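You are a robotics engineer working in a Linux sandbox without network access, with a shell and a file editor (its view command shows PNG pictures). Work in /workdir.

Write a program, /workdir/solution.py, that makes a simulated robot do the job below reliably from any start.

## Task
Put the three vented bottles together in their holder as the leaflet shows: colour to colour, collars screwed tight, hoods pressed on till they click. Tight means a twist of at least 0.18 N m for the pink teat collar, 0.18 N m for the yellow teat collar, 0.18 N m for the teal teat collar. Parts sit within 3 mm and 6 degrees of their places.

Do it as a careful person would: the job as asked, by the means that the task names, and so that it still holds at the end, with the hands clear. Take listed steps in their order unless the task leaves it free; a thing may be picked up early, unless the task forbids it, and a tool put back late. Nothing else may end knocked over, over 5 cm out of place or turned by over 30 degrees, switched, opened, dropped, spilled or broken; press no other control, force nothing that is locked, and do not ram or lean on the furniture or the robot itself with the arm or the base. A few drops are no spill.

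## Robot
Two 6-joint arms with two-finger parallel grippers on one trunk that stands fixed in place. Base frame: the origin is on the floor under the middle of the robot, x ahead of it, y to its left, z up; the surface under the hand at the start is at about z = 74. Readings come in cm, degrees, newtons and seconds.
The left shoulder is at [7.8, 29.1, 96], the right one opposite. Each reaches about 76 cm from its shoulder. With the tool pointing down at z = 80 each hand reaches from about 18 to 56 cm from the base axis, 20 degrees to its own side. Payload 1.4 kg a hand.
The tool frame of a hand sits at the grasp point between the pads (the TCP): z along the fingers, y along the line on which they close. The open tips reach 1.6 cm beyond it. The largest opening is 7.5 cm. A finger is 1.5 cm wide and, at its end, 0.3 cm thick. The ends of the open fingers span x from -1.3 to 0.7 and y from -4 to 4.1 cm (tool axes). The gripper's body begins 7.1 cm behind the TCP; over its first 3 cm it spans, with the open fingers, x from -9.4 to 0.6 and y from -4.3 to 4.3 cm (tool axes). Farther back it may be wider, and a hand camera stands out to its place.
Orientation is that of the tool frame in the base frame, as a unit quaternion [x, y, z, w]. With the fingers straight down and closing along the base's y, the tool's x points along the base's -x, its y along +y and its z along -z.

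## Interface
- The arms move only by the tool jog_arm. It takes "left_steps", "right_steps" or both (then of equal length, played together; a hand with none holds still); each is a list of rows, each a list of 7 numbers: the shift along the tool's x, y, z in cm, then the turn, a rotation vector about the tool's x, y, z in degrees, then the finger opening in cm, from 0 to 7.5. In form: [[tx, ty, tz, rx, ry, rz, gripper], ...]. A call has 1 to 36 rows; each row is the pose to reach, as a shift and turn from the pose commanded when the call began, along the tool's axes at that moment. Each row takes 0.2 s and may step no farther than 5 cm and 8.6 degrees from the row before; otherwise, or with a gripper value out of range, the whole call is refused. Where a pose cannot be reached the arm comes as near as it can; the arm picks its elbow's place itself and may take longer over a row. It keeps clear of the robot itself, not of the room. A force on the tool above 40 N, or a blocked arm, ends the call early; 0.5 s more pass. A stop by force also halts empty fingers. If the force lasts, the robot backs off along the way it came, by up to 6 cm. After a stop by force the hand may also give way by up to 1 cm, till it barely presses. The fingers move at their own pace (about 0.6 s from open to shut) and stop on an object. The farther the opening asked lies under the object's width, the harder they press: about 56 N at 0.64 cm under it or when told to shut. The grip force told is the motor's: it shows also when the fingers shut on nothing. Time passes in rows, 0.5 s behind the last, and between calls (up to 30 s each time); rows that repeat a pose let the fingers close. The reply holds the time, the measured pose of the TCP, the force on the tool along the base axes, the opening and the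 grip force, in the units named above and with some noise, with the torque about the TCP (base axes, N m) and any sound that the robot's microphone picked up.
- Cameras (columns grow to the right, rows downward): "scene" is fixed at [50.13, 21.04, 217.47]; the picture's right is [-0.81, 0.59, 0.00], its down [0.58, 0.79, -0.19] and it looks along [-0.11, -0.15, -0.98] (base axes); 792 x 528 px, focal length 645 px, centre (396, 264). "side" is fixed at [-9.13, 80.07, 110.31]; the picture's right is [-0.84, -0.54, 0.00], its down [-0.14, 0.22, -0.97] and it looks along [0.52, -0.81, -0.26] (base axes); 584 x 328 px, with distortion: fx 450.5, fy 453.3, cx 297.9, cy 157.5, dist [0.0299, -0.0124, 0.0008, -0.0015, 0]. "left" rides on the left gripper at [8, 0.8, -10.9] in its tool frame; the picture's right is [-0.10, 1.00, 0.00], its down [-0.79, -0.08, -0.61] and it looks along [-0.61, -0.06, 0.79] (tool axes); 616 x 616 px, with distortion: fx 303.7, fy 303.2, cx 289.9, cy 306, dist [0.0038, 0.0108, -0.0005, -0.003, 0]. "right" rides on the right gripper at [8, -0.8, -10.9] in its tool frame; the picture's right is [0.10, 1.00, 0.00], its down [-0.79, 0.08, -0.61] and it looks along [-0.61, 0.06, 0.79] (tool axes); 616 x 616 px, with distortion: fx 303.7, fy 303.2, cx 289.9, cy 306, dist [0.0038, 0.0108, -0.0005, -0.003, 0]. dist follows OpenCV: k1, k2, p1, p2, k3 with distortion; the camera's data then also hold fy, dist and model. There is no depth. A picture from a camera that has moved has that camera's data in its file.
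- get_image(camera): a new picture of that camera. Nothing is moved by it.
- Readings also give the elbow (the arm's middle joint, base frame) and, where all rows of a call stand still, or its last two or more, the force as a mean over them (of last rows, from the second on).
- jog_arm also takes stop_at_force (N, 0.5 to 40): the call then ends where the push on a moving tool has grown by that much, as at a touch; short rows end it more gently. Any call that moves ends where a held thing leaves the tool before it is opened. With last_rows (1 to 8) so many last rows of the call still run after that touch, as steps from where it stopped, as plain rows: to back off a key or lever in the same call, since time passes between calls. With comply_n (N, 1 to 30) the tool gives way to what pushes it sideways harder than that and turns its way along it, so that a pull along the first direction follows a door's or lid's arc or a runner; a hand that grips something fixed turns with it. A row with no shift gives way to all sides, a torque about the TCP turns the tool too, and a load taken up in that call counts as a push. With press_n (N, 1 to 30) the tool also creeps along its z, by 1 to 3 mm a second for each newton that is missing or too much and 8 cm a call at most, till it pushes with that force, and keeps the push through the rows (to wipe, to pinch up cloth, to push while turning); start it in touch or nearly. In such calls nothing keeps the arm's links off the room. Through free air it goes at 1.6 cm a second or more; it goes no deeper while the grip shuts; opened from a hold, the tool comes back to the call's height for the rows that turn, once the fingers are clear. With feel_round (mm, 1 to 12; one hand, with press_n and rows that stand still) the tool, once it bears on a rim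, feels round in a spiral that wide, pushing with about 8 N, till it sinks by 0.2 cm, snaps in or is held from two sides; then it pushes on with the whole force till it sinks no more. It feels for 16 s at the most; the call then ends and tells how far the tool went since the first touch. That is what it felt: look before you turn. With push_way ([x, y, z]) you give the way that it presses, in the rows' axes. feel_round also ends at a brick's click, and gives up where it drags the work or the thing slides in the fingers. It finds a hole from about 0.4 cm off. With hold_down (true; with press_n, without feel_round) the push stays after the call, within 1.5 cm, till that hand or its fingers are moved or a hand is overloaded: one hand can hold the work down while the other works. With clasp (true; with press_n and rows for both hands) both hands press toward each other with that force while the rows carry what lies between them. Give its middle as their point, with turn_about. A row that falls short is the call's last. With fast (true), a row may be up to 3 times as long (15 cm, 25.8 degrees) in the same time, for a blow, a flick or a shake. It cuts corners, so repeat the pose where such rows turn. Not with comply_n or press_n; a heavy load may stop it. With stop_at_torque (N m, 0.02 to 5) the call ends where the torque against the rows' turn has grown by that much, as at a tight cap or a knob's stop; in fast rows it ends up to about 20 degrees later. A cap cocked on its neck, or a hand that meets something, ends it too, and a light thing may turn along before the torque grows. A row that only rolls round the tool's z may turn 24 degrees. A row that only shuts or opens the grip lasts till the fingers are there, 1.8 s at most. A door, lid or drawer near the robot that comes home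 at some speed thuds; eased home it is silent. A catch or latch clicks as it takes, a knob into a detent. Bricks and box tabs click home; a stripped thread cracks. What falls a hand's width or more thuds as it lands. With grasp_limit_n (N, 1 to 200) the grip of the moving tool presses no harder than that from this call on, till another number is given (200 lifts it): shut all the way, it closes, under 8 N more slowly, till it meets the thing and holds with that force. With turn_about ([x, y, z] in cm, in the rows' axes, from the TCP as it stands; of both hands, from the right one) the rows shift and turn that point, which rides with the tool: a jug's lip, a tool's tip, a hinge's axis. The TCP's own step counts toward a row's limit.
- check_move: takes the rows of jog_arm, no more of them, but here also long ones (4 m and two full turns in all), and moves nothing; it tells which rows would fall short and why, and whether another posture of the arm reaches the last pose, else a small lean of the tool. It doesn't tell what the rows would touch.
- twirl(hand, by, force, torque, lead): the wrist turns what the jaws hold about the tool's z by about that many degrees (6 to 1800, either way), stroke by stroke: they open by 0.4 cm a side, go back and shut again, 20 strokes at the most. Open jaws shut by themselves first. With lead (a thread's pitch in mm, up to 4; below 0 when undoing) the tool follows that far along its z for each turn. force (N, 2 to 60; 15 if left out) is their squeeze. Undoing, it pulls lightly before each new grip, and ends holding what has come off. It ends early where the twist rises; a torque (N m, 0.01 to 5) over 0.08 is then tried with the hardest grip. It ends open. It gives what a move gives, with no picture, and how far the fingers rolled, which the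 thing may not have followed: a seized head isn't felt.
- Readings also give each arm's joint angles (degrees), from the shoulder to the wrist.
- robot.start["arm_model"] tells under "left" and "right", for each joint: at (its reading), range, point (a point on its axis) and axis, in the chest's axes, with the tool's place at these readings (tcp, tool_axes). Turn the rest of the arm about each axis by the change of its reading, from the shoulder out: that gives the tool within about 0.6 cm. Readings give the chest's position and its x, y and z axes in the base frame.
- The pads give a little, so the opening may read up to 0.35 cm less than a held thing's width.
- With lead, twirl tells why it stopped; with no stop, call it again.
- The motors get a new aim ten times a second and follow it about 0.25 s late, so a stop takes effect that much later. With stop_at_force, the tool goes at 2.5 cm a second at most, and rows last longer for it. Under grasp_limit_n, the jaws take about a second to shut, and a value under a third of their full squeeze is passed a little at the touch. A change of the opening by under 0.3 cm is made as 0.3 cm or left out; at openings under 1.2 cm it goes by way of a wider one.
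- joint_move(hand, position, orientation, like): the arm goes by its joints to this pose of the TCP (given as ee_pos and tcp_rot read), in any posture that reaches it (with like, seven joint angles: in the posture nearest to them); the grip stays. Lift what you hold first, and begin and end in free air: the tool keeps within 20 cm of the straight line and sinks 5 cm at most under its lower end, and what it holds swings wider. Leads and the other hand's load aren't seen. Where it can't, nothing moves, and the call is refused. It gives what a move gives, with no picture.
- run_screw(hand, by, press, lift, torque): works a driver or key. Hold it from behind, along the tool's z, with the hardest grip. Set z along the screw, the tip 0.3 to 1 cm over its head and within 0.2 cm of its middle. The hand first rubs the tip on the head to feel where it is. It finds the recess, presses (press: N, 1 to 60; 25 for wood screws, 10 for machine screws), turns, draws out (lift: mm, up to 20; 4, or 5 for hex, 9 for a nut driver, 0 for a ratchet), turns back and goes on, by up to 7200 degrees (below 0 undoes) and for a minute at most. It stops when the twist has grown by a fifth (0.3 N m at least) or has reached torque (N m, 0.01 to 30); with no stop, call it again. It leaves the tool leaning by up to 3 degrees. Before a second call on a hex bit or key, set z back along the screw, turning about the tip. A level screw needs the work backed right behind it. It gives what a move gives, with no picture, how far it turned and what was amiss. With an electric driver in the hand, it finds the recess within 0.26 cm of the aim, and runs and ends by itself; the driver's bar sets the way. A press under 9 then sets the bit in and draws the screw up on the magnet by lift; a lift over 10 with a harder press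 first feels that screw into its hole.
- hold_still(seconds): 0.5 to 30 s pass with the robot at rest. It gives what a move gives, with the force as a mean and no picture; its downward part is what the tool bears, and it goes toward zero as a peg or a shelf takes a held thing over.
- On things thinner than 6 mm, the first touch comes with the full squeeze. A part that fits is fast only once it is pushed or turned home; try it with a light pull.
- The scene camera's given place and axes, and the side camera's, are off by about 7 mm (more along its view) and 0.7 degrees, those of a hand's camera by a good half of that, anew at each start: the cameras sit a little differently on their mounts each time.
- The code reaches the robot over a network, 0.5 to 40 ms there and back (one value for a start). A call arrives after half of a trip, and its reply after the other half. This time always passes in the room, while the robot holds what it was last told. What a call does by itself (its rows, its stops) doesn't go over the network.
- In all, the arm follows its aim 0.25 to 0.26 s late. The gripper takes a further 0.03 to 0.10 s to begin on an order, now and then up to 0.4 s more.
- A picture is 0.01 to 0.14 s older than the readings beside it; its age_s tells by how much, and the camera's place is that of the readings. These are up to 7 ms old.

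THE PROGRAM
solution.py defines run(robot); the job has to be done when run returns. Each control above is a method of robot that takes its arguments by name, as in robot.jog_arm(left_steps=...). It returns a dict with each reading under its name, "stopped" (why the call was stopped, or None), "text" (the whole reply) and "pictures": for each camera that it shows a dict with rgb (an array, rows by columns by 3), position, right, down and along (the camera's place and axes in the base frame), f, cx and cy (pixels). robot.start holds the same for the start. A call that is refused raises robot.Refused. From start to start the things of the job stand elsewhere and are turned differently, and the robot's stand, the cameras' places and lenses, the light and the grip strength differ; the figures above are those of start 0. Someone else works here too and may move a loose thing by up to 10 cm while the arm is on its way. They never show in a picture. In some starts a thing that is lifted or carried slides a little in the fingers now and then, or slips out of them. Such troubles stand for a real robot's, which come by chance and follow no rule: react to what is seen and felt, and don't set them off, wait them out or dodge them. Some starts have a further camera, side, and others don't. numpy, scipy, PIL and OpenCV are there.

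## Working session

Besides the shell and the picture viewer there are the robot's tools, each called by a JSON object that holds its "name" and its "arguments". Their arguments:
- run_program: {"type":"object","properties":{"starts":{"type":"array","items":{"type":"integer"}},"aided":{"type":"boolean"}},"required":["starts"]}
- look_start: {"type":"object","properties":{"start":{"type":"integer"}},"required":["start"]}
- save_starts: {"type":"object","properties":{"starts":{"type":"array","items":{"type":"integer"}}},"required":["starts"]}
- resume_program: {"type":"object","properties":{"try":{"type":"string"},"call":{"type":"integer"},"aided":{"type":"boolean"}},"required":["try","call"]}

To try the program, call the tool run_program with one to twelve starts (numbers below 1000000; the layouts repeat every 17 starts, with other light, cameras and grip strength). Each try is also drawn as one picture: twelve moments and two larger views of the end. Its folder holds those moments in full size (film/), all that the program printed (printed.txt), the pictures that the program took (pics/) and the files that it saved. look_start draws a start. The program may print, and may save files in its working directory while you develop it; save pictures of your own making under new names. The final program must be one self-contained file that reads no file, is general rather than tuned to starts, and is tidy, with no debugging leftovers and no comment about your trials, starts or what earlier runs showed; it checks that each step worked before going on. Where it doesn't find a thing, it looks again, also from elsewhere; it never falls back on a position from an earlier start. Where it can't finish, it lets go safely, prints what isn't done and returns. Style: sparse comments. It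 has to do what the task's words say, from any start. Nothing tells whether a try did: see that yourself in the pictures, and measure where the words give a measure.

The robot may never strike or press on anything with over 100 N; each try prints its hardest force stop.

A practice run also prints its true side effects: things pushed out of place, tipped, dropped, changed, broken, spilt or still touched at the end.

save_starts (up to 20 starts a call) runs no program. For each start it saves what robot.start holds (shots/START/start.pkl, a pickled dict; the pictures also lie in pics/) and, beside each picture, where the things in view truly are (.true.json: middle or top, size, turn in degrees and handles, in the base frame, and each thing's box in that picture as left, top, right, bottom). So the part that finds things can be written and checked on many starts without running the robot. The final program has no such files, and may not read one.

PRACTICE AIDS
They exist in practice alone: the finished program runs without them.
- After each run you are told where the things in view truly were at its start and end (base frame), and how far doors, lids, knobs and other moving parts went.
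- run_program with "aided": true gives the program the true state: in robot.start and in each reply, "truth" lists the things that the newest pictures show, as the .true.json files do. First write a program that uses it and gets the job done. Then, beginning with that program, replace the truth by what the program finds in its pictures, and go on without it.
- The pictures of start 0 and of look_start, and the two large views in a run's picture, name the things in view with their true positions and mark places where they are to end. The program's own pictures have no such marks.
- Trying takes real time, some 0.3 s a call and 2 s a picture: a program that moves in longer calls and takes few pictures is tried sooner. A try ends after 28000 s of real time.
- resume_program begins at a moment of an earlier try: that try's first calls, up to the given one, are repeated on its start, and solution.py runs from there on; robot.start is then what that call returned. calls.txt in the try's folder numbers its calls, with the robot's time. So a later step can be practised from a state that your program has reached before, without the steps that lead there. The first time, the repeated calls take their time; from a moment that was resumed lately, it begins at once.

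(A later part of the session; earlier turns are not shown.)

{"name": "run_program", "arguments": {"starts": [165,166,168,169,170,171,172,173,174,175,176,179]}}

```text
start 165: the program ran to its end; ended at 1123 s after 657 calls; force stops 0; side effects: none; picture: runs/047_start165/film.png
truly, at the start (base frame, cm): bottle holder middle [44.2, 2.2, 75.8], turned -111.0 degrees; pink vented bottle middle [37.6, 37.0, 79.2], turned -96.0 degrees; vent tube middle [57.6, 34.3, 80.2], turned -96.0 degrees; yellow vented bottle middle [29.5, 25.3, 79.2], turned -110.0 degrees; vent tube middle [57.0, 28.8, 80.2], turned -96.0 degrees; teal vented bottle middle [30.3, 39.3, 79.2], turned -88.0 degrees; vent tube middle [56.4, 23.4, 80.2], turned -96.0 degrees; pink teat collar middle [28.4, -33.9, 76.6], turned -20.0 degrees; pink bottle hood middle [47.8, -16.0, 76.3], turned 15.0 degrees; yellow teat collar middle [32.4, -17.0, 76.6], turned 1.0 degrees; yellow bottle hood middle [46.4, -32.3, 76.3], turned -1.0 degrees; teal teat collar middle [36.7, -24.1, 76.6], turned -9.0 degrees; teal bottle hood middle [55.6, -26.3, 76.3], turned -16.0 degrees; drying stand middle [57.0, 28.8, 78.8], turned -96.0 degrees; leaflet middle [75.8, 6.4, 87.3], turned -92.0 degrees
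truly, at the end (base frame, cm): bottle holder middle [44.1, 2.2, 75.8], turned -112.0 degrees; pink vented bottle middle [47.0, 9.6, 80.3], turned 119.0 degrees; vent tube middle [44.0, 2.2, 82.0], turned 139.0 degrees; yellow vented bottle middle [44.1, 2.3, 80.3], turned 132.0 degrees; vent tube middle [41.1, -5.2, 82.0], turned -145.0 degrees; teal vented bottle middle [41.2, -5.3, 80.3], turned -120.0 degrees; vent tube middle [47.0, 9.6, 82.0], turned 178.0 degrees; pink teat collar middle [47.0, 9.6, 86.9], turned 115.0 degrees; pink bottle hood middle [47.0, 9.6, 88.0], turned 31.0 degrees; yellow teat collar middle [44.1, 2.3, 86.9], turned 47.0 degrees; yellow bottle hood middle [44.1, 2.3, 88.0], turned 34.0 degrees; teal teat collar middle [41.2, -5.3, 86.9], turned 108.0 degrees; teal bottle hood middle [41.2, -5.3, 88.0], turned 15.0 degrees; drying stand middle [56.8, 29.1, 78.8], turned -95.0 degrees
All three bottles are put together.

start 166: the program ran to its end; ended at 1113 s after 650 calls; force stops 0; side effects: none; picture: runs/047_start166/film.png
truly, at the start (base frame, cm): bottle holder middle [41.8, 5.5, 75.8], turned -108.0 degrees; pink vented bottle middle [42.1, 35.9, 79.2], turned -151.0 degrees; vent tube middle [59.0, 37.0, 80.2], turned -73.0 degrees; yellow vented bottle middle [33.0, 24.1, 79.2], turned -80.0 degrees; vent tube middle [60.6, 31.7, 80.2], turned -73.0 degrees; teal vented bottle middle [26.0, 32.3, 79.2], turned -44.0 degrees; vent tube middle [62.2, 26.5, 80.2], turned -73.0 degrees; pink teat collar middle [29.5, -31.6, 76.6], turned 13.0 degrees; pink bottle hood middle [50.0, -17.6, 76.3], turned 13.0 degrees; yellow teat collar middle [27.9, -16.4, 76.6], turned 9.0 degrees; yellow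 bottle hood middle [44.6, -35.9, 76.3], turned 38.0 degrees; teal teat collar middle [38.3, -18.4, 76.6], turned -28.0 degrees; teal bottle hood middle [40.6, -26.0, 76.3], turned 4.0 degrees; leaflet middle [69.4, -6.8, 87.3], turned -76.0 degrees; drying stand middle [60.6, 31.7, 78.8], turned -73.0 degrees
truly, at the end (base frame, cm): bottle holder middle [41.8, 5.5, 75.8], turned -108.0 degrees; pink vented bottle middle [44.2, 13.2, 80.3], turned 58.0 degrees; vent tube middle [44.2, 13.2, 82.0], turned 178.0 degrees; yellow vented bottle middle [41.7, 5.6, 80.3], turned 164.0 degrees; vent tube middle [39.3, -2.2, 82.0], turned -160.0 degrees; teal vented bottle middle [39.4, -2.2, 80.3], turned 173.0 degrees; vent tube middle [41.7, 5.6, 82.0], turned 179.0 degrees; pink teat collar middle [44.2, 13.2, 86.9], turned 145.0 degrees; pink bottle hood middle [44.2, 13.2, 88.0], turned 73.0 degrees; yellow teat collar middle [41.7, 5.6, 86.9], turned 31.0 degrees; yellow bottle hood middle [41.7, 5.6, 88.0], turned 83.0 degrees; teal teat collar middle [39.4, -2.2, 86.9], turned 127.0 degrees; teal bottle hood middle [39.4, -2.2, 88.0], turned 27.0 degrees; drying stand middle [60.4, 32.0, 78.8], turned -73.0 degrees
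All three bottles are put together.

start 168: the program ran to its end; ended at 1101 s after 638 calls; force stops 0; side effects: none; picture: runs/047_start168/film.png
truly, at the start (base frame, cm): bottle holder middle [43.5, 0.2, 75.8], turned -62.0 degrees; pink vented bottle middle [39.7, 37.2, 79.2], turned -96.0 degrees; vent tube middle [49.2, 38.5, 80.2], turned -93.0 degrees; yellow vented bottle middle [38.5, 22.5, 79.2], turned -117.0 degrees; vent tube middle [48.9, 33.1, 80.2], turned -93.0 degrees; teal vented bottle middle [25.5, 27.8, 79.2], turned -41.0 degrees; vent tube middle [48.6, 27.6, 80.2], turned -93.0 degrees; pink teat collar middle [32.3, -34.2, 76.6], turned 21.0 degrees; pink bottle hood middle [51.8, -16.8, 76.3], turned 5.0 degrees; yellow teat collar middle [28.9, -14.5, 76.6], turned -18.0 degrees; yellow bottle hood middle [49.5, -32.3, 76.3], turned -27.0 degrees; teal teat collar middle [32.6, -22.0, 76.6], turned -2.0 degrees; teal bottle hood middle [61.1, -22.7, 76.3], turned 22.0 degrees; drying stand middle [48.9, 33.1, 78.8], turned -93.0 degrees
truly, at the end (base frame, cm): bottle holder middle [43.5, 0.2, 75.8], turned -62.0 degrees; pink vented bottle middle [39.6, 7.2, 80.3], turned -147.0 degrees; vent tube middle [47.2, -7.0, 82.0], turned -172.0 degrees; yellow vented bottle middle [43.5, 0.3, 80.3], turned -108.0 degrees; vent tube middle [39.7, 7.2, 82.0], turned -140.0 degrees; teal vented bottle middle [47.2, -6.9, 80.3], turned -78.0 degrees; vent tube middle [43.5, 0.2, 82.0], turned -107.0 degrees; pink teat collar middle [39.6, 7.2, 86.9], turned -151.0 degrees; pink bottle hood middle [39.6, 7.2, 88.0], turned 65.0 degrees; yellow teat collar middle [43.5, 0.3, 86.9], turned 114.0 degrees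; yellow bottle hood middle [43.5, 0.3, 88.0], turned 62.0 degrees; teal teat collar middle [47.2, -6.9, 86.9], turned 100.0 degrees; teal bottle hood middle [47.2, -6.9, 88.0], turned 83.0 degrees; drying stand middle [48.7, 33.2, 78.8], turned -93.0 degrees
All three bottles are put together.

start 169: the program ran to its end; ended at 1102 s after 642 calls; force stops 0; side effects: none; picture: runs/047_start169/film.png
truly, at the start (base frame, cm): bottle holder middle [39.5, 1.0, 75.8], turned -93.0 degrees; pink vented bottle middle [40.1, 25.7, 79.2], turned -84.0 degrees; vent tube middle [52.4, 36.6, 80.2], turned -97.0 degrees; yellow vented bottle middle [30.3, 21.3, 79.2], turned -56.0 degrees; vent tube middle [51.8, 31.1, 80.2], turned -97.0 degrees; teal vented bottle middle [36.8, 35.3, 79.2], turned -67.0 degrees; vent tube middle [51.1, 25.7, 80.2], turned -97.0 degrees; pink teat collar middle [33.6, -33.2, 76.6], turned 30.0 degrees; pink bottle hood middle [52.9, -17.7, 76.3], turned 28.0 degrees; yellow teat collar middle [24.3, -14.1, 76.6], turned -14.0 degrees; yellow bottle hood middle [52.4, -34.3, 76.3], turned 23.0 degrees; teal teat collar middle [37.2, -20.0, 76.6], turned 17.0 degrees; teal bottle hood middle [49.3, -27.0, 76.3], turned 11.0 degrees; drying stand middle [51.8, 31.1, 78.8], turned -97.0 degrees
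truly, at the end (base frame, cm): bottle holder middle [39.5, 1.0, 75.8], turned -93.0 degrees; pink vented bottle middle [39.8, 9.0, 80.3], turned 173.0 degrees; vent tube middle [39.8, 9.0, 82.0], turned 177.0 degrees; yellow vented bottle middle [39.4, 1.1, 80.3], turned -151.0 degrees; vent tube middle [39.1, -6.9, 82.0], turned 179.0 degrees; teal vented bottle middle [39.2, -7.0, 80.3], turned -118.0 degrees; vent tube middle [39.4, 1.1, 82.0], turned 158.0 degrees; pink teat collar middle [39.8, 9.0, 86.9], turned 146.0 degrees; pink bottle hood middle [39.8, 9.0, 88.0], turned 61.0 degrees; yellow teat collar middle [39.4, 1.1, 86.9], turned 40.0 degrees; yellow bottle hood middle [39.4, 1.1, 88.0], turned 109.0 degrees; teal teat collar middle [39.2, -7.0, 86.9], turned 162.0 degrees; teal bottle hood middle [39.2, -7.0, 88.0], turned 50.0 degrees; drying stand middle [51.7, 31.3, 78.8], turned -96.0 degrees
All three bottles are put together.

start 170: the program ran to its end; ended at 1179 s after 680 calls; force stops 0; side effects: none; picture: runs/047_start170/film.png
truly, at the start (base frame, cm): bottle holder middle [43.8, 3.2, 75.8], turned -118.0 degrees; pink vented bottle middle [38.4, 27.5, 79.2], turned -104.0 degrees; vent tube middle [47.6, 40.5, 80.2], turned -91.0 degrees; yellow vented bottle middle [26.8, 21.9, 79.2], turned -70.0 degrees; vent tube middle [47.6, 35.0, 80.2], turned -91.0 degrees; teal vented bottle middle [25.9, 36.5, 79.2], turned -63.0 degrees; vent tube middle [47.5, 29.5, 80.2], turned -91.0 degrees; pink teat collar middle [22.6, -25.9, 76.6], turned -4.0 degrees; pink bottle hood middle [42.6, -14.4, 76.3], turned -16.0 degrees; yellow teat collar middle [31.8, -15.1, 76.6], turned 30.0 degrees; yellow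 bottle hood middle [50.1, -35.3, 76.3], turned -37.0 degrees; teal teat collar middle [31.9, -26.9, 76.6], turned -22.0 degrees; teal bottle hood middle [52.9, -21.4, 76.3], turned 18.0 degrees; drying stand middle [47.6, 35.0, 78.8], turned -91.0 degrees; leaflet middle [68.9, 6.5, 87.3], turned -86.0 degrees
truly, at the end (base frame, cm): bottle holder middle [43.8, 3.2, 75.8], turned -118.0 degrees; pink vented bottle middle [47.5, 10.2, 80.3], turned -179.0 degrees; vent tube middle [47.6, 10.2, 82.0], turned -134.0 degrees; yellow vented bottle middle [43.8, 3.3, 80.3], turned -175.0 degrees; vent tube middle [40.1, -4.0, 82.0], turned 145.0 degrees; teal vented bottle middle [40.0, -3.9, 80.3], turned 163.0 degrees; vent tube middle [43.8, 3.3, 82.0], turned 149.0 degrees; pink teat collar middle [47.5, 10.2, 86.9], turned 52.0 degrees; pink bottle hood middle [47.5, 10.2, 88.0], turned -16.0 degrees; yellow teat collar middle [43.8, 3.3, 86.9], turned 58.0 degrees; yellow bottle hood middle [43.8, 3.3, 88.0], turned -2.0 degrees; teal teat collar middle [40.0, -3.9, 86.9], turned 89.0 degrees; teal bottle hood middle [40.0, -3.9, 88.0], turned 35.0 degrees; drying stand middle [47.3, 35.2, 78.8], turned -91.0 degrees
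A step went wrong: the teal bottle does not sit in its place.
All three bottles are put together.

start 171: the program ran to its end; ended at 1163 s after 692 calls; force stops 0; side effects: none; picture: runs/047_start171/film.png
truly, at the start (base frame, cm): bottle holder middle [46.0, 2.3, 75.8], turned -94.0 degrees; pink vented bottle middle [37.4, 34.7, 79.2], turned -112.0 degrees; vent tube middle [48.8, 31.6, 80.2], turned -84.0 degrees; yellow vented bottle middle [30.7, 26.6, 79.2], turned -94.0 degrees; vent tube middle [49.4, 26.2, 80.2], turned -84.0 degrees; teal vented bottle middle [25.0, 38.0, 79.2], turned -89.0 degrees; vent tube middle [50.0, 20.7, 80.2], turned -84.0 degrees; pink teat collar middle [36.6, -38.4, 76.6], turned -9.0 degrees; pink bottle hood middle [43.9, -16.9, 76.3], turned 6.0 degrees; yellow teat collar middle [34.0, -15.3, 76.6], turned 37.0 degrees; yellow bottle hood middle [37.7, -25.0, 76.3], turned 1.0 degrees; teal teat collar middle [25.9, -23.0, 76.6], turned 19.0 degrees; teal bottle hood middle [54.7, -24.1, 76.3], turned 11.0 degrees; drying stand middle [49.4, 26.2, 78.8], turned -84.0 degrees; leaflet middle [70.7, 4.3, 87.3], turned -78.0 degrees
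truly, at the end (base frame, cm): bottle holder middle [46.0, 2.3, 75.8], turned -94.0 degrees; pink vented bottle middle [46.5, 10.2, 80.3], turned 116.0 degrees; vent tube middle [45.4, -5.7, 82.0], turned -84.0 degrees; yellow vented bottle middle [45.9, 2.3, 80.3], turned -175.0 degrees; vent tube middle [46.0, 2.3, 82.0], turned -138.0 degrees; teal vented bottle middle [45.5, -5.7, 80.3], turned 151.0 degrees; vent tube middle [46.5, 10.1, 82.0], turned -154.0 degrees; pink teat collar middle [46.5, 10.2, 86.9], turned 121.0 degrees; pink bottle hood middle [46.5, 10.2, 88.0], turned 43.0 degrees; yellow teat collar middle [45.9, 2.3, 86.9], turned 138.0 degrees; yellow bottle hood middle [45.9, 2.3, 88.0], turned 41.0 degrees; teal teat collar middle [45.5, -5.7, 86.9], turned 113.0 degrees; teal bottle hood middle [45.5, -5.7, 88.0], turned 47.0 degrees; drying stand middle [49.0, 26.3, 78.8], turned -84.0 degrees
All three bottles are put together.

start 172: the program ran to its end; ended at 1128 s after 661 calls; force stops 0; side effects: none; picture: runs/047_start172/film.png
truly, at the start (base frame, cm): bottle holder middle [44.4, 5.9, 75.8], turned -76.0 degrees; pink vented bottle middle [41.4, 35.0, 79.2], turned -113.0 degrees; vent tube middle [53.6, 40.9, 80.2], turned -73.0 degrees; yellow vented bottle middle [25.2, 20.0, 79.2], turned -104.0 degrees; vent tube middle [55.3, 35.7, 80.2], turned -73.0 degrees; teal vented bottle middle [29.4, 36.7, 79.2], turned -63.0 degrees; vent tube middle [56.9, 30.4, 80.2], turned -73.0 degrees; pink teat collar middle [33.8, -33.4, 76.6], turned 26.0 degrees; pink bottle hood middle [51.9, -17.3, 76.3], turned 33.0 degrees; yellow teat collar middle [25.4, -10.2, 76.6], turned 37.0 degrees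; yellow bottle hood middle [43.3, -36.2, 76.3], turned -32.0 degrees; teal teat collar middle [34.9, -19.4, 76.6], turned 39.0 degrees; teal bottle hood middle [49.8, -24.8, 76.3], turned 4.0 degrees; drying stand middle [55.3, 35.7, 78.8], turned -73.0 degrees; leaflet middle [70.0, -8.4, 87.3], turned -79.0 degrees
truly, at the end (base frame, cm): bottle holder middle [44.4, 5.9, 75.8], turned -76.0 degrees; pink vented bottle middle [42.4, 13.7, 80.3], turned 168.0 degrees; vent tube middle [42.4, 13.7, 82.0], turned -148.0 degrees; yellow vented bottle middle [44.3, 6.0, 80.3], turned -133.0 degrees; vent tube middle [44.4, 5.9, 82.0], turned 175.0 degrees; teal vented bottle middle [46.4, -1.8, 80.3], turned -126.0 degrees; vent tube middle [46.4, -1.8, 82.0], turned -48.0 degrees; pink teat collar middle [42.4, 13.7, 86.9], turned -168.0 degrees; pink bottle hood middle [42.4, 13.7, 88.0], turned 59.0 degrees; yellow teat collar middle [44.3, 6.0, 86.9], turned 102.0 degrees; yellow bottle hood middle [44.3, 6.0, 88.0], turned 51.0 degrees; teal teat collar middle [46.4, -1.8, 86.9], turned -150.0 degrees; teal bottle hood middle [46.4, -1.8, 88.0], turned 40.0 degrees; drying stand middle [54.9, 35.8, 78.8], turned -72.0 degrees
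All three bottles are put together.

start 173: the program ran to its end; ended at 1100 s after 629 calls; force stops 0; side effects: none; picture: runs/047_start173/film.png
truly, at the start (base frame, cm): bottle holder middle [36.6, 3.5, 75.8], turned -98.0 degrees; pink vented bottle middle [41.1, 34.8, 79.2], turned -149.0 degrees; vent tube middle [50.3, 32.3, 80.2], turned -83.0 degrees; yellow vented bottle middle [23.4, 20.4, 79.2], turned -84.0 degrees; vent tube middle [51.0, 26.9, 80.2], turned -83.0 degrees; teal vented bottle middle [29.5, 33.8, 79.2], turned -59.0 degrees; vent tube middle [51.7, 21.4, 80.2], turned -83.0 degrees; pink teat collar middle [29.7, -30.4, 76.6], turned 6.0 degrees; pink bottle hood middle [53.2, -10.3, 76.3], turned -33.0 degrees; yellow teat collar middle [36.1, -15.7, 76.6], turned -29.0 degrees; yellow bottle hood middle [49.7, -34.0, 76.3], turned 16.0 degrees; teal teat collar middle [24.6, -17.5, 76.6], turned 14.0 degrees; teal bottle hood middle [60.9, -24.0, 76.3], turned -19.0 degrees; drying stand middle [51.0, 26.9, 78.8], turned -83.0 degrees; leaflet middle [70.7, 8.7, 87.3], turned -96.0 degrees
truly, at the end (base frame, cm): bottle holder middle [36.6, 3.5, 75.8], turned -98.0 degrees; pink vented bottle middle [37.7, 11.5, 80.3], turned 90.0 degrees; vent tube middle [36.5, 3.6, 82.0], turned 170.0 degrees; yellow vented bottle middle [36.5, 3.6, 80.3], turned -116.0 degrees; vent tube middle [35.4, -4.5, 82.0], turned -90.0 degrees; teal vented bottle middle [35.5, -4.4, 80.3], turned -148.0 degrees; vent tube middle [37.8, 11.5, 82.0], turned -155.0 degrees; pink teat collar middle [37.7, 11.6, 86.9], turned 150.0 degrees; pink bottle hood middle [37.7, 11.6, 88.0], turned -13.0 degrees; yellow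 teat collar middle [36.5, 3.6, 86.9], turned 64.0 degrees; yellow bottle hood middle [36.5, 3.6, 88.0], turned 69.0 degrees; teal teat collar middle [35.5, -4.4, 86.9], turned 93.0 degrees; teal bottle hood middle [35.5, -4.4, 88.0], turned 15.0 degrees; drying stand middle [50.8, 26.9, 78.8], turned -84.0 degrees
All three bottles are put together.

start 174: the program ran to its end; ended at 1178 s after 675 calls; force stops 0; side effects: none; picture: runs/047_start174/film.png
truly, at the start (base frame, cm): bottle holder middle [46.0, 1.9, 75.8], turned -60.0 degrees; pink vented bottle middle [39.8, 20.4, 79.2], turned -75.0 degrees; vent tube middle [55.2, 36.4, 80.2], turned -105.0 degrees; yellow vented bottle middle [36.0, 28.1, 79.2], turned -82.0 degrees; vent tube middle [53.8, 31.1, 80.2], turned -105.0 degrees; teal vented bottle middle [28.3, 41.2, 79.2], turned -102.0 degrees; vent tube middle [52.3, 25.8, 80.2], turned -105.0 degrees; pink teat collar middle [31.4, -34.8, 76.6], turned 14.0 degrees; pink bottle hood middle [51.0, -18.3, 76.3], turned 9.0 degrees; yellow teat collar middle [29.1, -12.0, 76.6], turned -24.0 degrees; yellow bottle hood middle [52.4, -36.1, 76.3], turned -13.0 degrees; teal teat collar middle [36.0, -19.6, 76.6], turned 7.0 degrees; teal bottle hood middle [59.3, -21.5, 76.3], turned -23.0 degrees; drying stand middle [53.8, 31.1, 78.8], turned -105.0 degrees
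truly, at the end (base frame, cm): bottle holder middle [46.0, 1.9, 75.8], turned -60.0 degrees; pink vented bottle middle [41.9, 8.8, 80.3], turned -103.0 degrees; vent tube middle [45.8, 1.8, 82.0], turned -158.0 degrees; yellow vented bottle middle [45.8, 1.9, 80.3], turned -107.0 degrees; vent tube middle [49.9, -4.9, 82.0], turned -173.0 degrees; teal vented bottle middle [50.0, -4.9, 80.3], turned 104.0 degrees; vent tube middle [41.9, 8.8, 82.0], turned -133.0 degrees; pink teat collar middle [41.9, 8.8, 86.9], turned -157.0 degrees; pink bottle hood middle [41.9, 8.8, 88.0], turned 72.0 degrees; yellow teat collar middle [45.8, 1.9, 86.9], turned -151.0 degrees; yellow bottle hood middle [45.8, 1.9, 88.0], turned 84.0 degrees; teal teat collar middle [50.0, -4.9, 86.9], turned 112.0 degrees; teal bottle hood middle [50.0, -4.9, 88.0], turned 38.0 degrees; drying stand middle [53.7, 31.3, 78.8], turned -105.0 degrees
All three bottles are put together.

start 175: the program ran to its end; ended at 1129 s after 657 calls; force stops 0; side effects: none; picture: runs/047_start175/film.png
truly, at the start (base frame, cm): bottle holder middle [42.6, 4.7, 75.8], turned -97.0 degrees; pink vented bottle middle [36.6, 37.0, 79.2], turned -103.0 degrees; vent tube middle [48.6, 33.7, 80.2], turned -76.0 degrees; yellow vented bottle middle [25.0, 21.6, 79.2], turned -60.0 degrees; vent tube middle [50.0, 28.3, 80.2], turned -76.0 degrees; teal vented bottle middle [26.6, 35.7, 79.2], turned -59.0 degrees; vent tube middle [51.4, 23.0, 80.2], turned -76.0 degrees; pink teat collar middle [25.1, -35.2, 76.6], turned 37.0 degrees; pink bottle hood middle [54.4, -17.4, 76.3], turned 24.0 degrees; yellow teat collar middle [29.6, -13.3, 76.6], turned 7.0 degrees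; yellow bottle hood middle [35.1, -29.3, 76.3], turned -1.0 degrees; teal teat collar middle [26.7, -21.7, 76.6], turned 5.0 degrees; teal bottle hood middle [54.8, -24.4, 76.3], turned 0.0 degrees; drying stand middle [50.0, 28.3, 78.8], turned -76.0 degrees; leaflet middle [70.3, 0.0, 87.3], turned -92.0 degrees
truly, at the end (base frame, cm): bottle holder middle [42.6, 4.7, 75.8], turned -98.0 degrees; pink vented bottle middle [43.5, 12.7, 80.3], turned 124.0 degrees; vent tube middle [41.5, -3.3, 82.0], turned -87.0 degrees; yellow vented bottle middle [42.5, 4.7, 80.3], turned -115.0 degrees; vent tube middle [42.4, 4.7, 82.0], turned -153.0 degrees; teal vented bottle middle [41.5, -3.3, 80.3], turned -173.0 degrees; vent tube middle [43.5, 12.6, 82.0], turned -155.0 degrees; pink teat collar middle [43.5, 12.7, 86.9], turned -151.0 degrees; pink bottle hood middle [43.5, 12.7, 88.0], turned -2.0 degrees; yellow teat collar middle [42.5, 4.7, 86.9], turned 89.0 degrees; yellow bottle hood middle [42.5, 4.7, 88.0], turned 40.0 degrees; teal teat collar middle [41.5, -3.3, 86.9], turned 101.0 degrees; teal bottle hood middle [41.5, -3.3, 88.0], turned 40.0 degrees; drying stand middle [49.9, 28.4, 78.8], turned -76.0 degrees
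All three bottles are put together.

start 176: the program ran to its end; ended at 1120 s after 668 calls; force stops 0; side effects: none; picture: runs/047_start176/film.png
truly, at the start (base frame, cm): bottle holder middle [41.8, 6.3, 75.8], turned -60.0 degrees; pink vented bottle middle [39.0, 26.1, 79.2], turned -108.0 degrees; vent tube middle [49.7, 42.9, 80.2], turned -86.0 degrees; yellow vented bottle middle [23.8, 22.7, 79.2], turned -69.0 degrees; vent tube middle [50.1, 37.5, 80.2], turned -86.0 degrees; teal vented bottle middle [25.6, 33.9, 79.2], turned -44.0 degrees; vent tube middle [50.6, 32.0, 80.2], turned -86.0 degrees; pink teat collar middle [31.8, -33.1, 76.6], turned 16.0 degrees; pink bottle hood middle [38.6, -13.4, 76.3], turned -12.0 degrees; yellow teat collar middle [29.9, -15.7, 76.6], turned -18.0 degrees; yellow bottle hood middle [48.8, -32.4, 76.3], turned 30.0 degrees; teal teat collar middle [33.5, -23.8, 76.6], turned 37.0 degrees; teal bottle hood middle [46.8, -14.0, 76.3], turned -11.0 degrees; drying stand middle [50.1, 37.5, 78.8], turned -86.0 degrees
truly, at the end (base frame, cm): bottle holder middle [41.8, 6.3, 75.8], turned -60.0 degrees; pink vented bottle middle [37.8, 13.2, 80.3], turned -155.0 degrees; vent tube middle [41.8, 6.2, 82.0], turned -152.0 degrees; yellow vented bottle middle [41.7, 6.2, 80.3], turned -72.0 degrees; vent tube middle [45.8, -0.6, 82.0], turned -87.0 degrees; teal vented bottle middle [45.7, -0.7, 80.3], turned -117.0 degrees; vent tube middle [37.8, 13.3, 82.0], turned -131.0 degrees; pink teat collar middle [37.8, 13.2, 86.9], turned 149.0 degrees; pink bottle hood middle [37.8, 13.2, 88.0], turned 46.0 degrees; yellow teat collar middle [41.7, 6.2, 86.9], turned 75.0 degrees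; yellow bottle hood middle [41.7, 6.2, 88.0], turned 110.0 degrees; teal teat collar middle [45.7, -0.7, 86.9], turned -118.0 degrees; teal bottle hood middle [45.7, -0.7, 88.0], turned 34.0 degrees; drying stand middle [50.1, 37.6, 78.8], turned -85.0 degrees
All three bottles are put together.

start 179: the program ran to its end; ended at 1165 s after 682 calls; force stops 0; side effects: none; picture: runs/047_start179/film.png
truly, at the start (base frame, cm): bottle holder middle [39.5, 4.2, 75.8], turned -81.0 degrees; pink vented bottle middle [37.9, 37.9, 79.2], turned -99.0 degrees; vent tube middle [53.9, 41.4, 80.2], turned -99.0 degrees; yellow vented bottle middle [40.5, 29.8, 79.2], turned -101.0 degrees; vent tube middle [53.0, 36.0, 80.2], turned -99.0 degrees; teal vented bottle middle [28.1, 25.1, 79.2], turned -75.0 degrees; vent tube middle [52.2, 30.5, 80.2], turned -99.0 degrees; pink teat collar middle [24.5, -27.8, 76.6], turned -7.0 degrees; pink bottle hood middle [42.4, -14.2, 76.3], turned -4.0 degrees; yellow teat collar middle [25.0, -13.4, 76.6], turned 2.0 degrees; yellow bottle hood middle [32.0, -29.1, 76.3], turned -26.0 degrees; teal teat collar middle [22.5, -21.1, 76.6], turned -3.0 degrees; teal bottle hood middle [50.7, -17.5, 76.3], turned 9.0 degrees; drying stand middle [53.0, 36.0, 78.8], turned -99.0 degrees
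truly, at the end (base frame, cm): bottle holder middle [39.5, 4.2, 75.8], turned -81.0 degrees; pink vented bottle middle [38.1, 12.2, 80.3], turned 160.0 degrees; vent tube middle [38.1, 12.1, 82.0], turned -178.0 degrees; yellow vented bottle middle [39.5, 4.2, 80.3], turned -154.0 degrees; vent tube middle [39.5, 4.2, 82.0], turned 159.0 degrees; teal vented bottle middle [40.7, -3.5, 80.3], turned -53.0 degrees; vent tube middle [40.7, -3.6, 82.0], turned -162.0 degrees; pink teat collar middle [38.1, 12.2, 86.9], turned 48.0 degrees; pink bottle hood middle [38.1, 12.2, 88.0], turned 38.0 degrees; yellow teat collar middle [39.5, 4.2, 86.9], turned 63.0 degrees; yellow bottle hood middle [39.5, 4.2, 88.0], turned 18.0 degrees; teal teat collar middle [40.7, -3.5, 86.9], turned 95.0 degrees; teal bottle hood middle [40.7, -3.5, 88.0], turned 50.0 degrees; drying stand middle [52.8, 36.2, 78.8], turned -99.0 degrees
All three bottles are put together.
```

```bash
cd /workdir && cmp solution.py final_c.py && echo same && wc -l solution.py && python3 -m py_compile solution.py && echo compiles; grep -nE "open\(|pickle|truth|np\.load|imread|imwrite|\.save\(" solution.py; echo ---; ls runs/047_start170; echo ---; cat runs/047_start170/printed.txt; echo ---; grep -n "does not sit" solution.py; ls runs/047_start170/pics | head -150 | tr '\n' ' '
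```

```text
same
1766 solution.py
compiles
---
calls.txt
film
film.png
pics
printed.txt
solution.py
---
A step went wrong: the teal bottle does not sit in its place.
All three bottles are put together.
---
1517:                raise Trouble(f"the {part} does not sit in its place")
000_left.json 000_left.png 000_right.json 000_right.png 000_scene.json 000_scene.png 000_side.json 000_side.png 008_scene.json 008_scene.png 010_left.json 010_left.png 013_left.json 013_left.png 015_left.json 015_left.png 018_left.json 018_left.png 020_left.json 020_left.png 023_left.json 023_left.png 025_left.json 025_left.png 027_left.json 027_left.png 033_right.json 033_right.png 035_right.json 035_right.png 037_right.json 037_right.png 040_right.json 040_right.png 042_right.json 042_right.png 045_right.json 045_right.png 047_right.json 047_right.png 052_scene.json 052_scene.png 055_right.json 055_right.png 056_scene.json 056_scene.png 062_left.json 062_left.png 065_left.json 065_left.png 069_left.json 069_left.png 073_left.json 073_left.png 076_left.json 076_left.png 085_left.json 085_left.png 088_right.json 088_right.png 091_left.json 091_left.png 092_right.json 092_right.png 099_left.json 099_left.png 100_right.json 100_right.png 111_scene.json 111_scene.png 114_left.json 114_left.png 123_left.json 123_left.png 126_right.json 126_right.png 132_left.json 132_left.png 133_right.json 133_right.png 140_left.json 140_left.png 141_right.json 141_right.png 147_left.json 147_left.png 155_left.json 155_left.png 158_right.json 158_right.png 161_left.json 161_left.png 162_right.json 162_right.png 169_left.json 169_left.png 170_right.json 170_right.png 176_right.json 176_right.png 182_left.json 182_left.png 191_left.json 191_left.png 194_right.json 194_right.png 198_left.json 198_left.png 199_right.json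 199_right.png 206_left.json 206_left.png 207_right.json 207_right.png 212_left.json 212_left.png 221_left.json 221_left.png 225_right.json 225_right.png 228_left.json 228_left.png 229_right.json 229_right.png 235_left.json 235_left.png 236_right.json 236_right.png 242_left.json 242_left.png 254_left.json 254_left.png 257_right.json 257_right.png 259_left.json 259_left.png 260_right.json 260_right.png 267_left.json 267_left.png 268_right.json 268_right.png 273_right.json 273_right.png 281_right.json 281_right.png 284_left.json 284_left.png 289_right.json 289_right.png 
```

```bash
cd /workdir && wc -l runs/047_start170/calls.txt && cut -c1-170 runs/047_start170/calls.txt | head -220
```

```text
680 runs/047_start170/calls.txt
1 0.1 s check_move
2 0.2 s check_move
3 0.3 s check_move
4 4.2 s jog_arm
5 4.3 s check_move
6 8.8 s jog_arm
7 8.8 s get_image
8 12.9 s jog_arm
9 13.0 s get_image
10 14.5 s jog_arm
11 14.6 s get_image
12 17.1 s jog_arm
13 17.2 s get_image
14 19.8 s jog_arm
15 19.8 s get_image
16 23.6 s jog_arm
17 23.6 s get_image
18 25.8 s jog_arm
19 25.8 s get_image
20 28.5 s jog_arm
21 28.6 s get_image
22 30.1 s jog_arm
23 30.2 s get_image
24 34.5 s check_move
25 38.6 s jog_arm
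26 43.4 s jog_arm
27 43.4 s get_image
28 45.0 s jog_arm
29 45.0 s get_image
30 47.6 s jog_arm
31 47.6 s get_image
32 50.2 s jog_arm
33 50.2 s get_image
34 52.8 s jog_arm
35 52.8 s get_image
36 55.6 s jog_arm
37 55.6 s get_image
38 57.2 s jog_arm
39 57.2 s get_image
40 60.8 s check_move
41 66.3 s jog_arm
42 66.3 s get_image
43 67.2 s check_move
44 70.1 s jog_arm
45 70.1 s get_image
46 71.3 s get_image
47 72.2 s check_move
48 75.2 s jog_arm
49 75.2 s check_move
50 78.5 s jog_arm
51 78.6 s get_image
52 79.8 s check_move
53 83.1 s jog_arm
54 83.1 s get_image
55 84.0 s check_move
56 86.1 s jog_arm
57 86.2 s get_image
58 87.1 s check_move
59 90.8 s jog_arm
60 90.9 s get_image
61 91.5 s check_move
62 93.0 s jog_arm
63 93.0 s get_image
64 94.8 s jog_arm
65 97.2 s jog_arm
66 99.6 s jog_arm
67 101.3 s jog_arm
68 101.6 s check_move
69 108.6 s jog_arm
70 108.6 s get_image
71 108.8 s check_move
72 113.5 s jog_arm
73 113.6 s get_image
74 116.0 s jog_arm
75 116.0 s get_image
76 116.1 s get_image
77 118.5 s jog_arm
78 120.0 s jog_arm
79 120.7 s jog_arm
80 121.8 s jog_arm
81 124.0 s jog_arm
82 124.0 s get_image
83 124.1 s get_image
84 125.3 s jog_arm
85 126.8 s jog_arm
86 127.7 s jog_arm
87 127.8 s check_move
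88 127.9 s check_move
89 128.0 s check_move
90 134.3 s jog_arm
91 134.4 s check_move
92 139.1 s jog_arm
93 139.1 s get_image
94 139.5 s check_move
95 145.1 s jog_arm
96 145.1 s get_image
97 147.3 s jog_arm
98 149.6 s jog_arm
99 151.9 s jog_arm
100 153.7 s jog_arm
101 153.8 s check_move
102 157.1 s jog_arm
103 157.1 s get_image
104 157.3 s check_move
105 162.8 s jog_arm
106 162.8 s get_image
107 164.9 s jog_arm
108 166.6 s jog_arm
109 168.3 s jog_arm
110 170.1 s jog_arm
111 170.1 s get_image
112 170.2 s get_image
113 172.2 s jog_arm
114 173.8 s jog_arm
115 174.5 s jog_arm
116 175.6 s jog_arm
117 177.7 s jog_arm
118 177.8 s get_image
119 177.9 s get_image
120 178.2 s check_move
121 183.8 s jog_arm
122 183.8 s check_move
123 188.3 s jog_arm
124 188.4 s get_image
125 190.3 s jog_arm
126 192.6 s jog_arm
127 194.9 s jog_arm
128 196.7 s jog_arm
129 197.4 s check_move
130 202.8 s jog_arm
131 202.8 s get_image
132 203.0 s check_move
133 208.9 s jog_arm
134 208.9 s get_image
135 210.9 s jog_arm
136 212.6 s jog_arm
137 212.6 s get_image
138 212.7 s get_image
139 214.6 s jog_arm
140 216.2 s jog_arm
141 216.9 s jog_arm
142 218.0 s jog_arm
143 220.2 s jog_arm
144 220.2 s get_image
145 220.3 s get_image
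146 220.6 s check_move
147 226.5 s jog_arm
148 226.6 s check_move
149 229.5 s jog_arm
150 229.5 s get_image
151 229.9 s check_move
152 235.8 s jog_arm
153 235.9 s check_move
154 240.0 s jog_arm
155 240.0 s get_image
156 241.9 s jog_arm
157 243.6 s jog_arm
158 245.2 s jog_arm
159 246.9 s jog_arm
160 249.6 s jog_arm
161 249.7 s check_move
162 254.9 s jog_arm
163 254.9 s get_image
164 255.1 s check_move
165 260.0 s jog_arm
166 260.0 s get_image
167 261.9 s jog_arm
168 263.7 s jog_arm
169 265.4 s jog_arm
170 265.4 s get_image
171 265.6 s get_image
172 267.5 s jog_arm
173 271.0 s jog_arm
174 271.8 s jog_arm
175 272.7 s jog_arm
176 274.2 s jog_arm
177 274.2 s get_image
178 274.4 s get_image
179 274.6 s check_move
180 279.6 s jog_arm
181 279.6 s check_move
182 283.8 s jog_arm
183 283.8 s get_image
184 285.8 s jog_arm
185 287.5 s jog_arm
186 289.1 s jog_arm
187 291.0 s jog_arm
188 293.7 s jog_arm
189 293.8 s check_move
190 297.5 s jog_arm
191 297.6 s get_image
192 297.7 s check_move
193 302.4 s jog_arm
194 302.5 s get_image
195 304.4 s jog_arm
196 306.2 s jog_arm
197 306.2 s get_image
198 306.3 s get_image
199 308.2 s jog_arm
200 311.8 s jog_arm
201 312.5 s jog_arm
202 313.6 s jog_arm
203 315.2 s jog_arm
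204 315.2 s get_image
205 315.3 s get_image
206 315.6 s check_move
207 320.3 s jog_arm
208 320.4 s check_move
209 324.7 s jog_arm
210 324.7 s get_image
211 326.7 s jog_arm
212 328.4 s jog_arm
213 330.1 s jog_arm
214 331.9 s jog_arm
215 333.6 s jog_arm
216 335.1 s jog_arm
217 337.0 s jog_arm
218 339.8 s jog_arm
219 339.9 s check_move
220 343.8 s jog_arm
```

View /workdir/runs/047_start170/film.png

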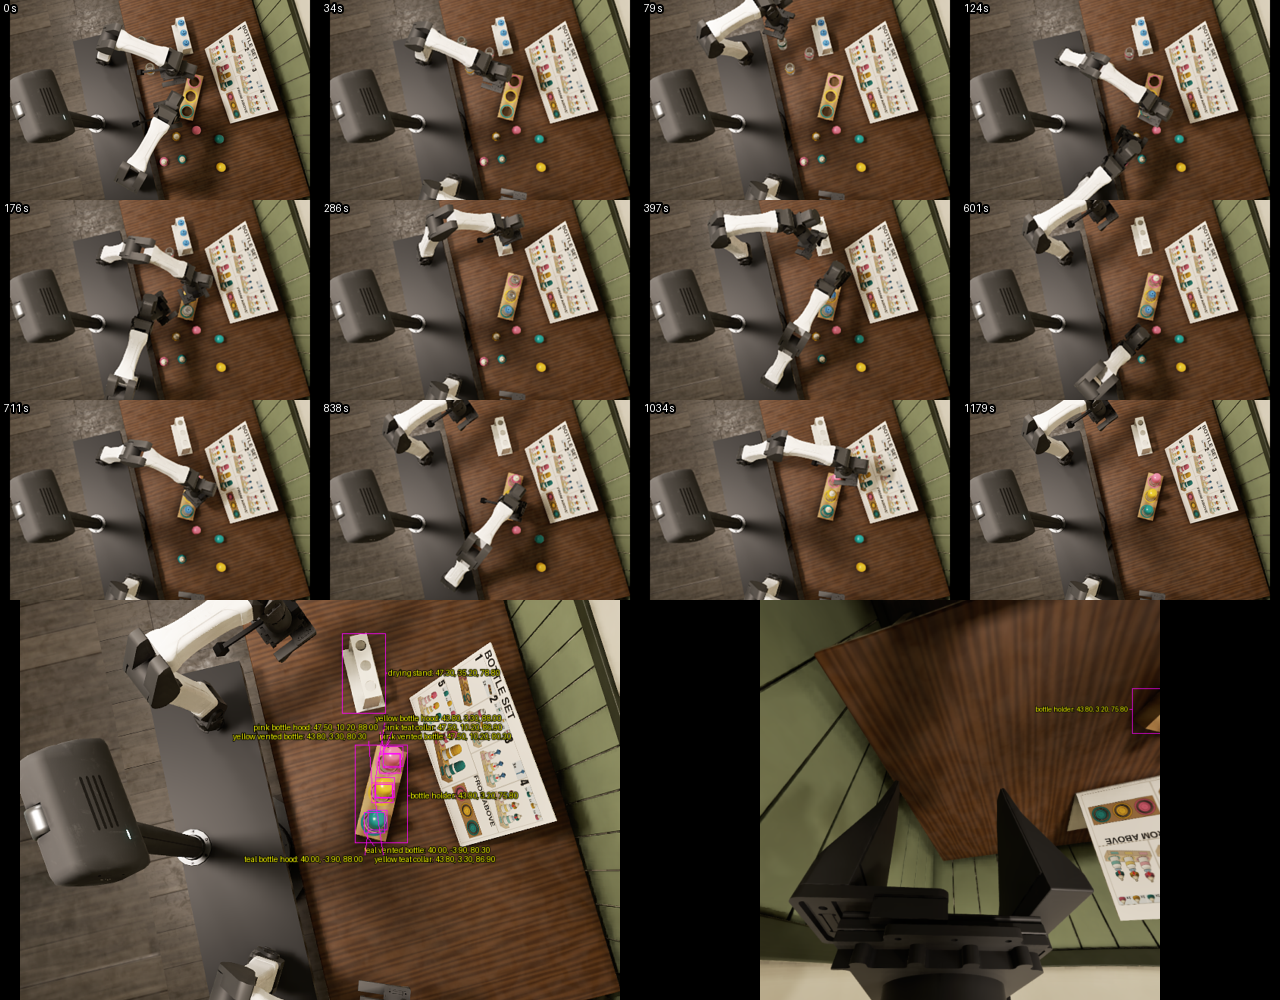

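```bash
cd /workdir && sed -n 1470,1535p solution.py && python3 - <<'E'
from PIL import Image, ImageDraw
d='runs/047_start170/pics/'
n=['091_left','092_right','099_left','100_right','111_scene','114_left']
W=Image.new('RGB',(616*3,616*2))
for i,k in enumerate(n):
    im=Image.open(d+k+'.png').convert('RGB')
    if 'scene' in k: im=im.crop((380,130,600,350)).resize((616,616),Image.LANCZOS)
    ImageDraw.Draw(im).text((5,5),k,fill=(255,255,0))
    W.paste(im,(616*(i%3),616*(i//3)))
W.save('dev/look170.png')
E
```

```text
        part, kind, (position, axes) = arm.held, arm.held.kind, arm.tool(arm.goal)
        position = position - (position + axes @ arm.hold[0])[2] * UP
        stages = [(kind.rim - 1.0, 0)] if kind.poise > kind.rim else []
        for height, push in stages + [(kind.seat + 0.25, 0) if kind is VENT else (kind.seat, 2)]:
            self.creep(arm, position + height * UP, axes, 0.7, push)
            if kind is COLLAR and part.foot[2] > height + 0.38:
                self.see_held(arm, self.look(arm))  # a collar that has met its thread would lift the bottle
            if part.foot[2] > height + (0.38 if kind is COLLAR else 0.55):
                self.creep(arm, position + (kind.poise + 0.3) * UP, axes)
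                return False
        self.play(arm, [arm.goal])
        return True

    def free_spots(self, arm):
        """Places with room for the held part: where it was picked up, then those in easy reach of the hand."""
        part = arm.held
        grid = np.array(list(itertools.product(range(28, 57, 4), range(-44, 45, 4), [TABLE])), float)
        stand = [np.linalg.norm(grid[:, :2] - slot, axis=1) - 5.3 for slot in self.stand]
        gaps = np.min([self.gaps(grid + 2 * UP, self.carried(arm))] + stand, 0)
        spots = sorted(grid[gaps > 5], key=lambda spot: np.linalg.norm(spot[:2] - [40, arm.side * 18]))
        roomy = part.home[0] > 27 and self.gaps(part.home + 2 * UP, self.carried(arm)) > part.radius
        return [part.home] + spots if roomy else spots

    def put_back(self, arm):
        """Stands the held part on a free spot."""
        part = arm.held
        for foot in self.free_spots(arm):
            high = foot[2] + self.headroom(part) + 1
            heading = self.approach(arm, foot[:2], foot[2], high)
            if heading is not None:
                self.travel(arm, *arm.carrying(np.r_[foot[:2], high], heading))
                self.creep(arm, *arm.carrying(foot + 0.2 * UP, heading))
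                return self.let_go(arm, part)
        raise Trouble(f"there is no room to put the {part} down")

    def check(self, arm, part):
        """Looks whether a part sits in its place, and notes it as placed or loose."""
        views, part.placed = [self.look(arm)], False
        expected = self.shape(part).at(np.r_[self.see_seat(views[0], part.colour), part.kind.seat])
        if not self.other(arm).parked:
            views.append(self.side_view(arm, part))
        for view in views:
            seen, quality = fit_part(self.clear_view(view, expected), expected, [0.2, 0.2, 0.4, 3, 3], 0.6,
                                     lowest=self.lowest(expected))
            shift = seen.point(part.kind.pinch) - expected.point(part.kind.pinch)
            part.foot, part.axis = seen.foot, seen.axis
            if quality < 0.45 or np.linalg.norm(shift[:2]) > 0.5 or abs(shift[2]) > 0.5 or tilt_of(seen.axis) > 7:
                raise Trouble(f"the {part} does not sit in its place")
        part.placed = True
        self.set_holder(self.holder)

    def revisit(self, part):
        """Looks again at a part that may be in its place after all."""
        arm, axes, _ = self.plan(part)
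        arm.width = OPEN
        self.travel(arm, *pinching(part.point(self.shape(part).height + 3), axes))
        self.check(arm, part)

    def install(self, part):
        if self.holding(part) or not (self.over_place(part) and self.attempt(self.revisit, part)):
            arm = self.holding(part) or self.pick(part)
            if arm.hold[1][0] > 0:  # held with a backward lean
                self.put_back(arm)
                arm = self.pick(part)
            self.put(arm)
```

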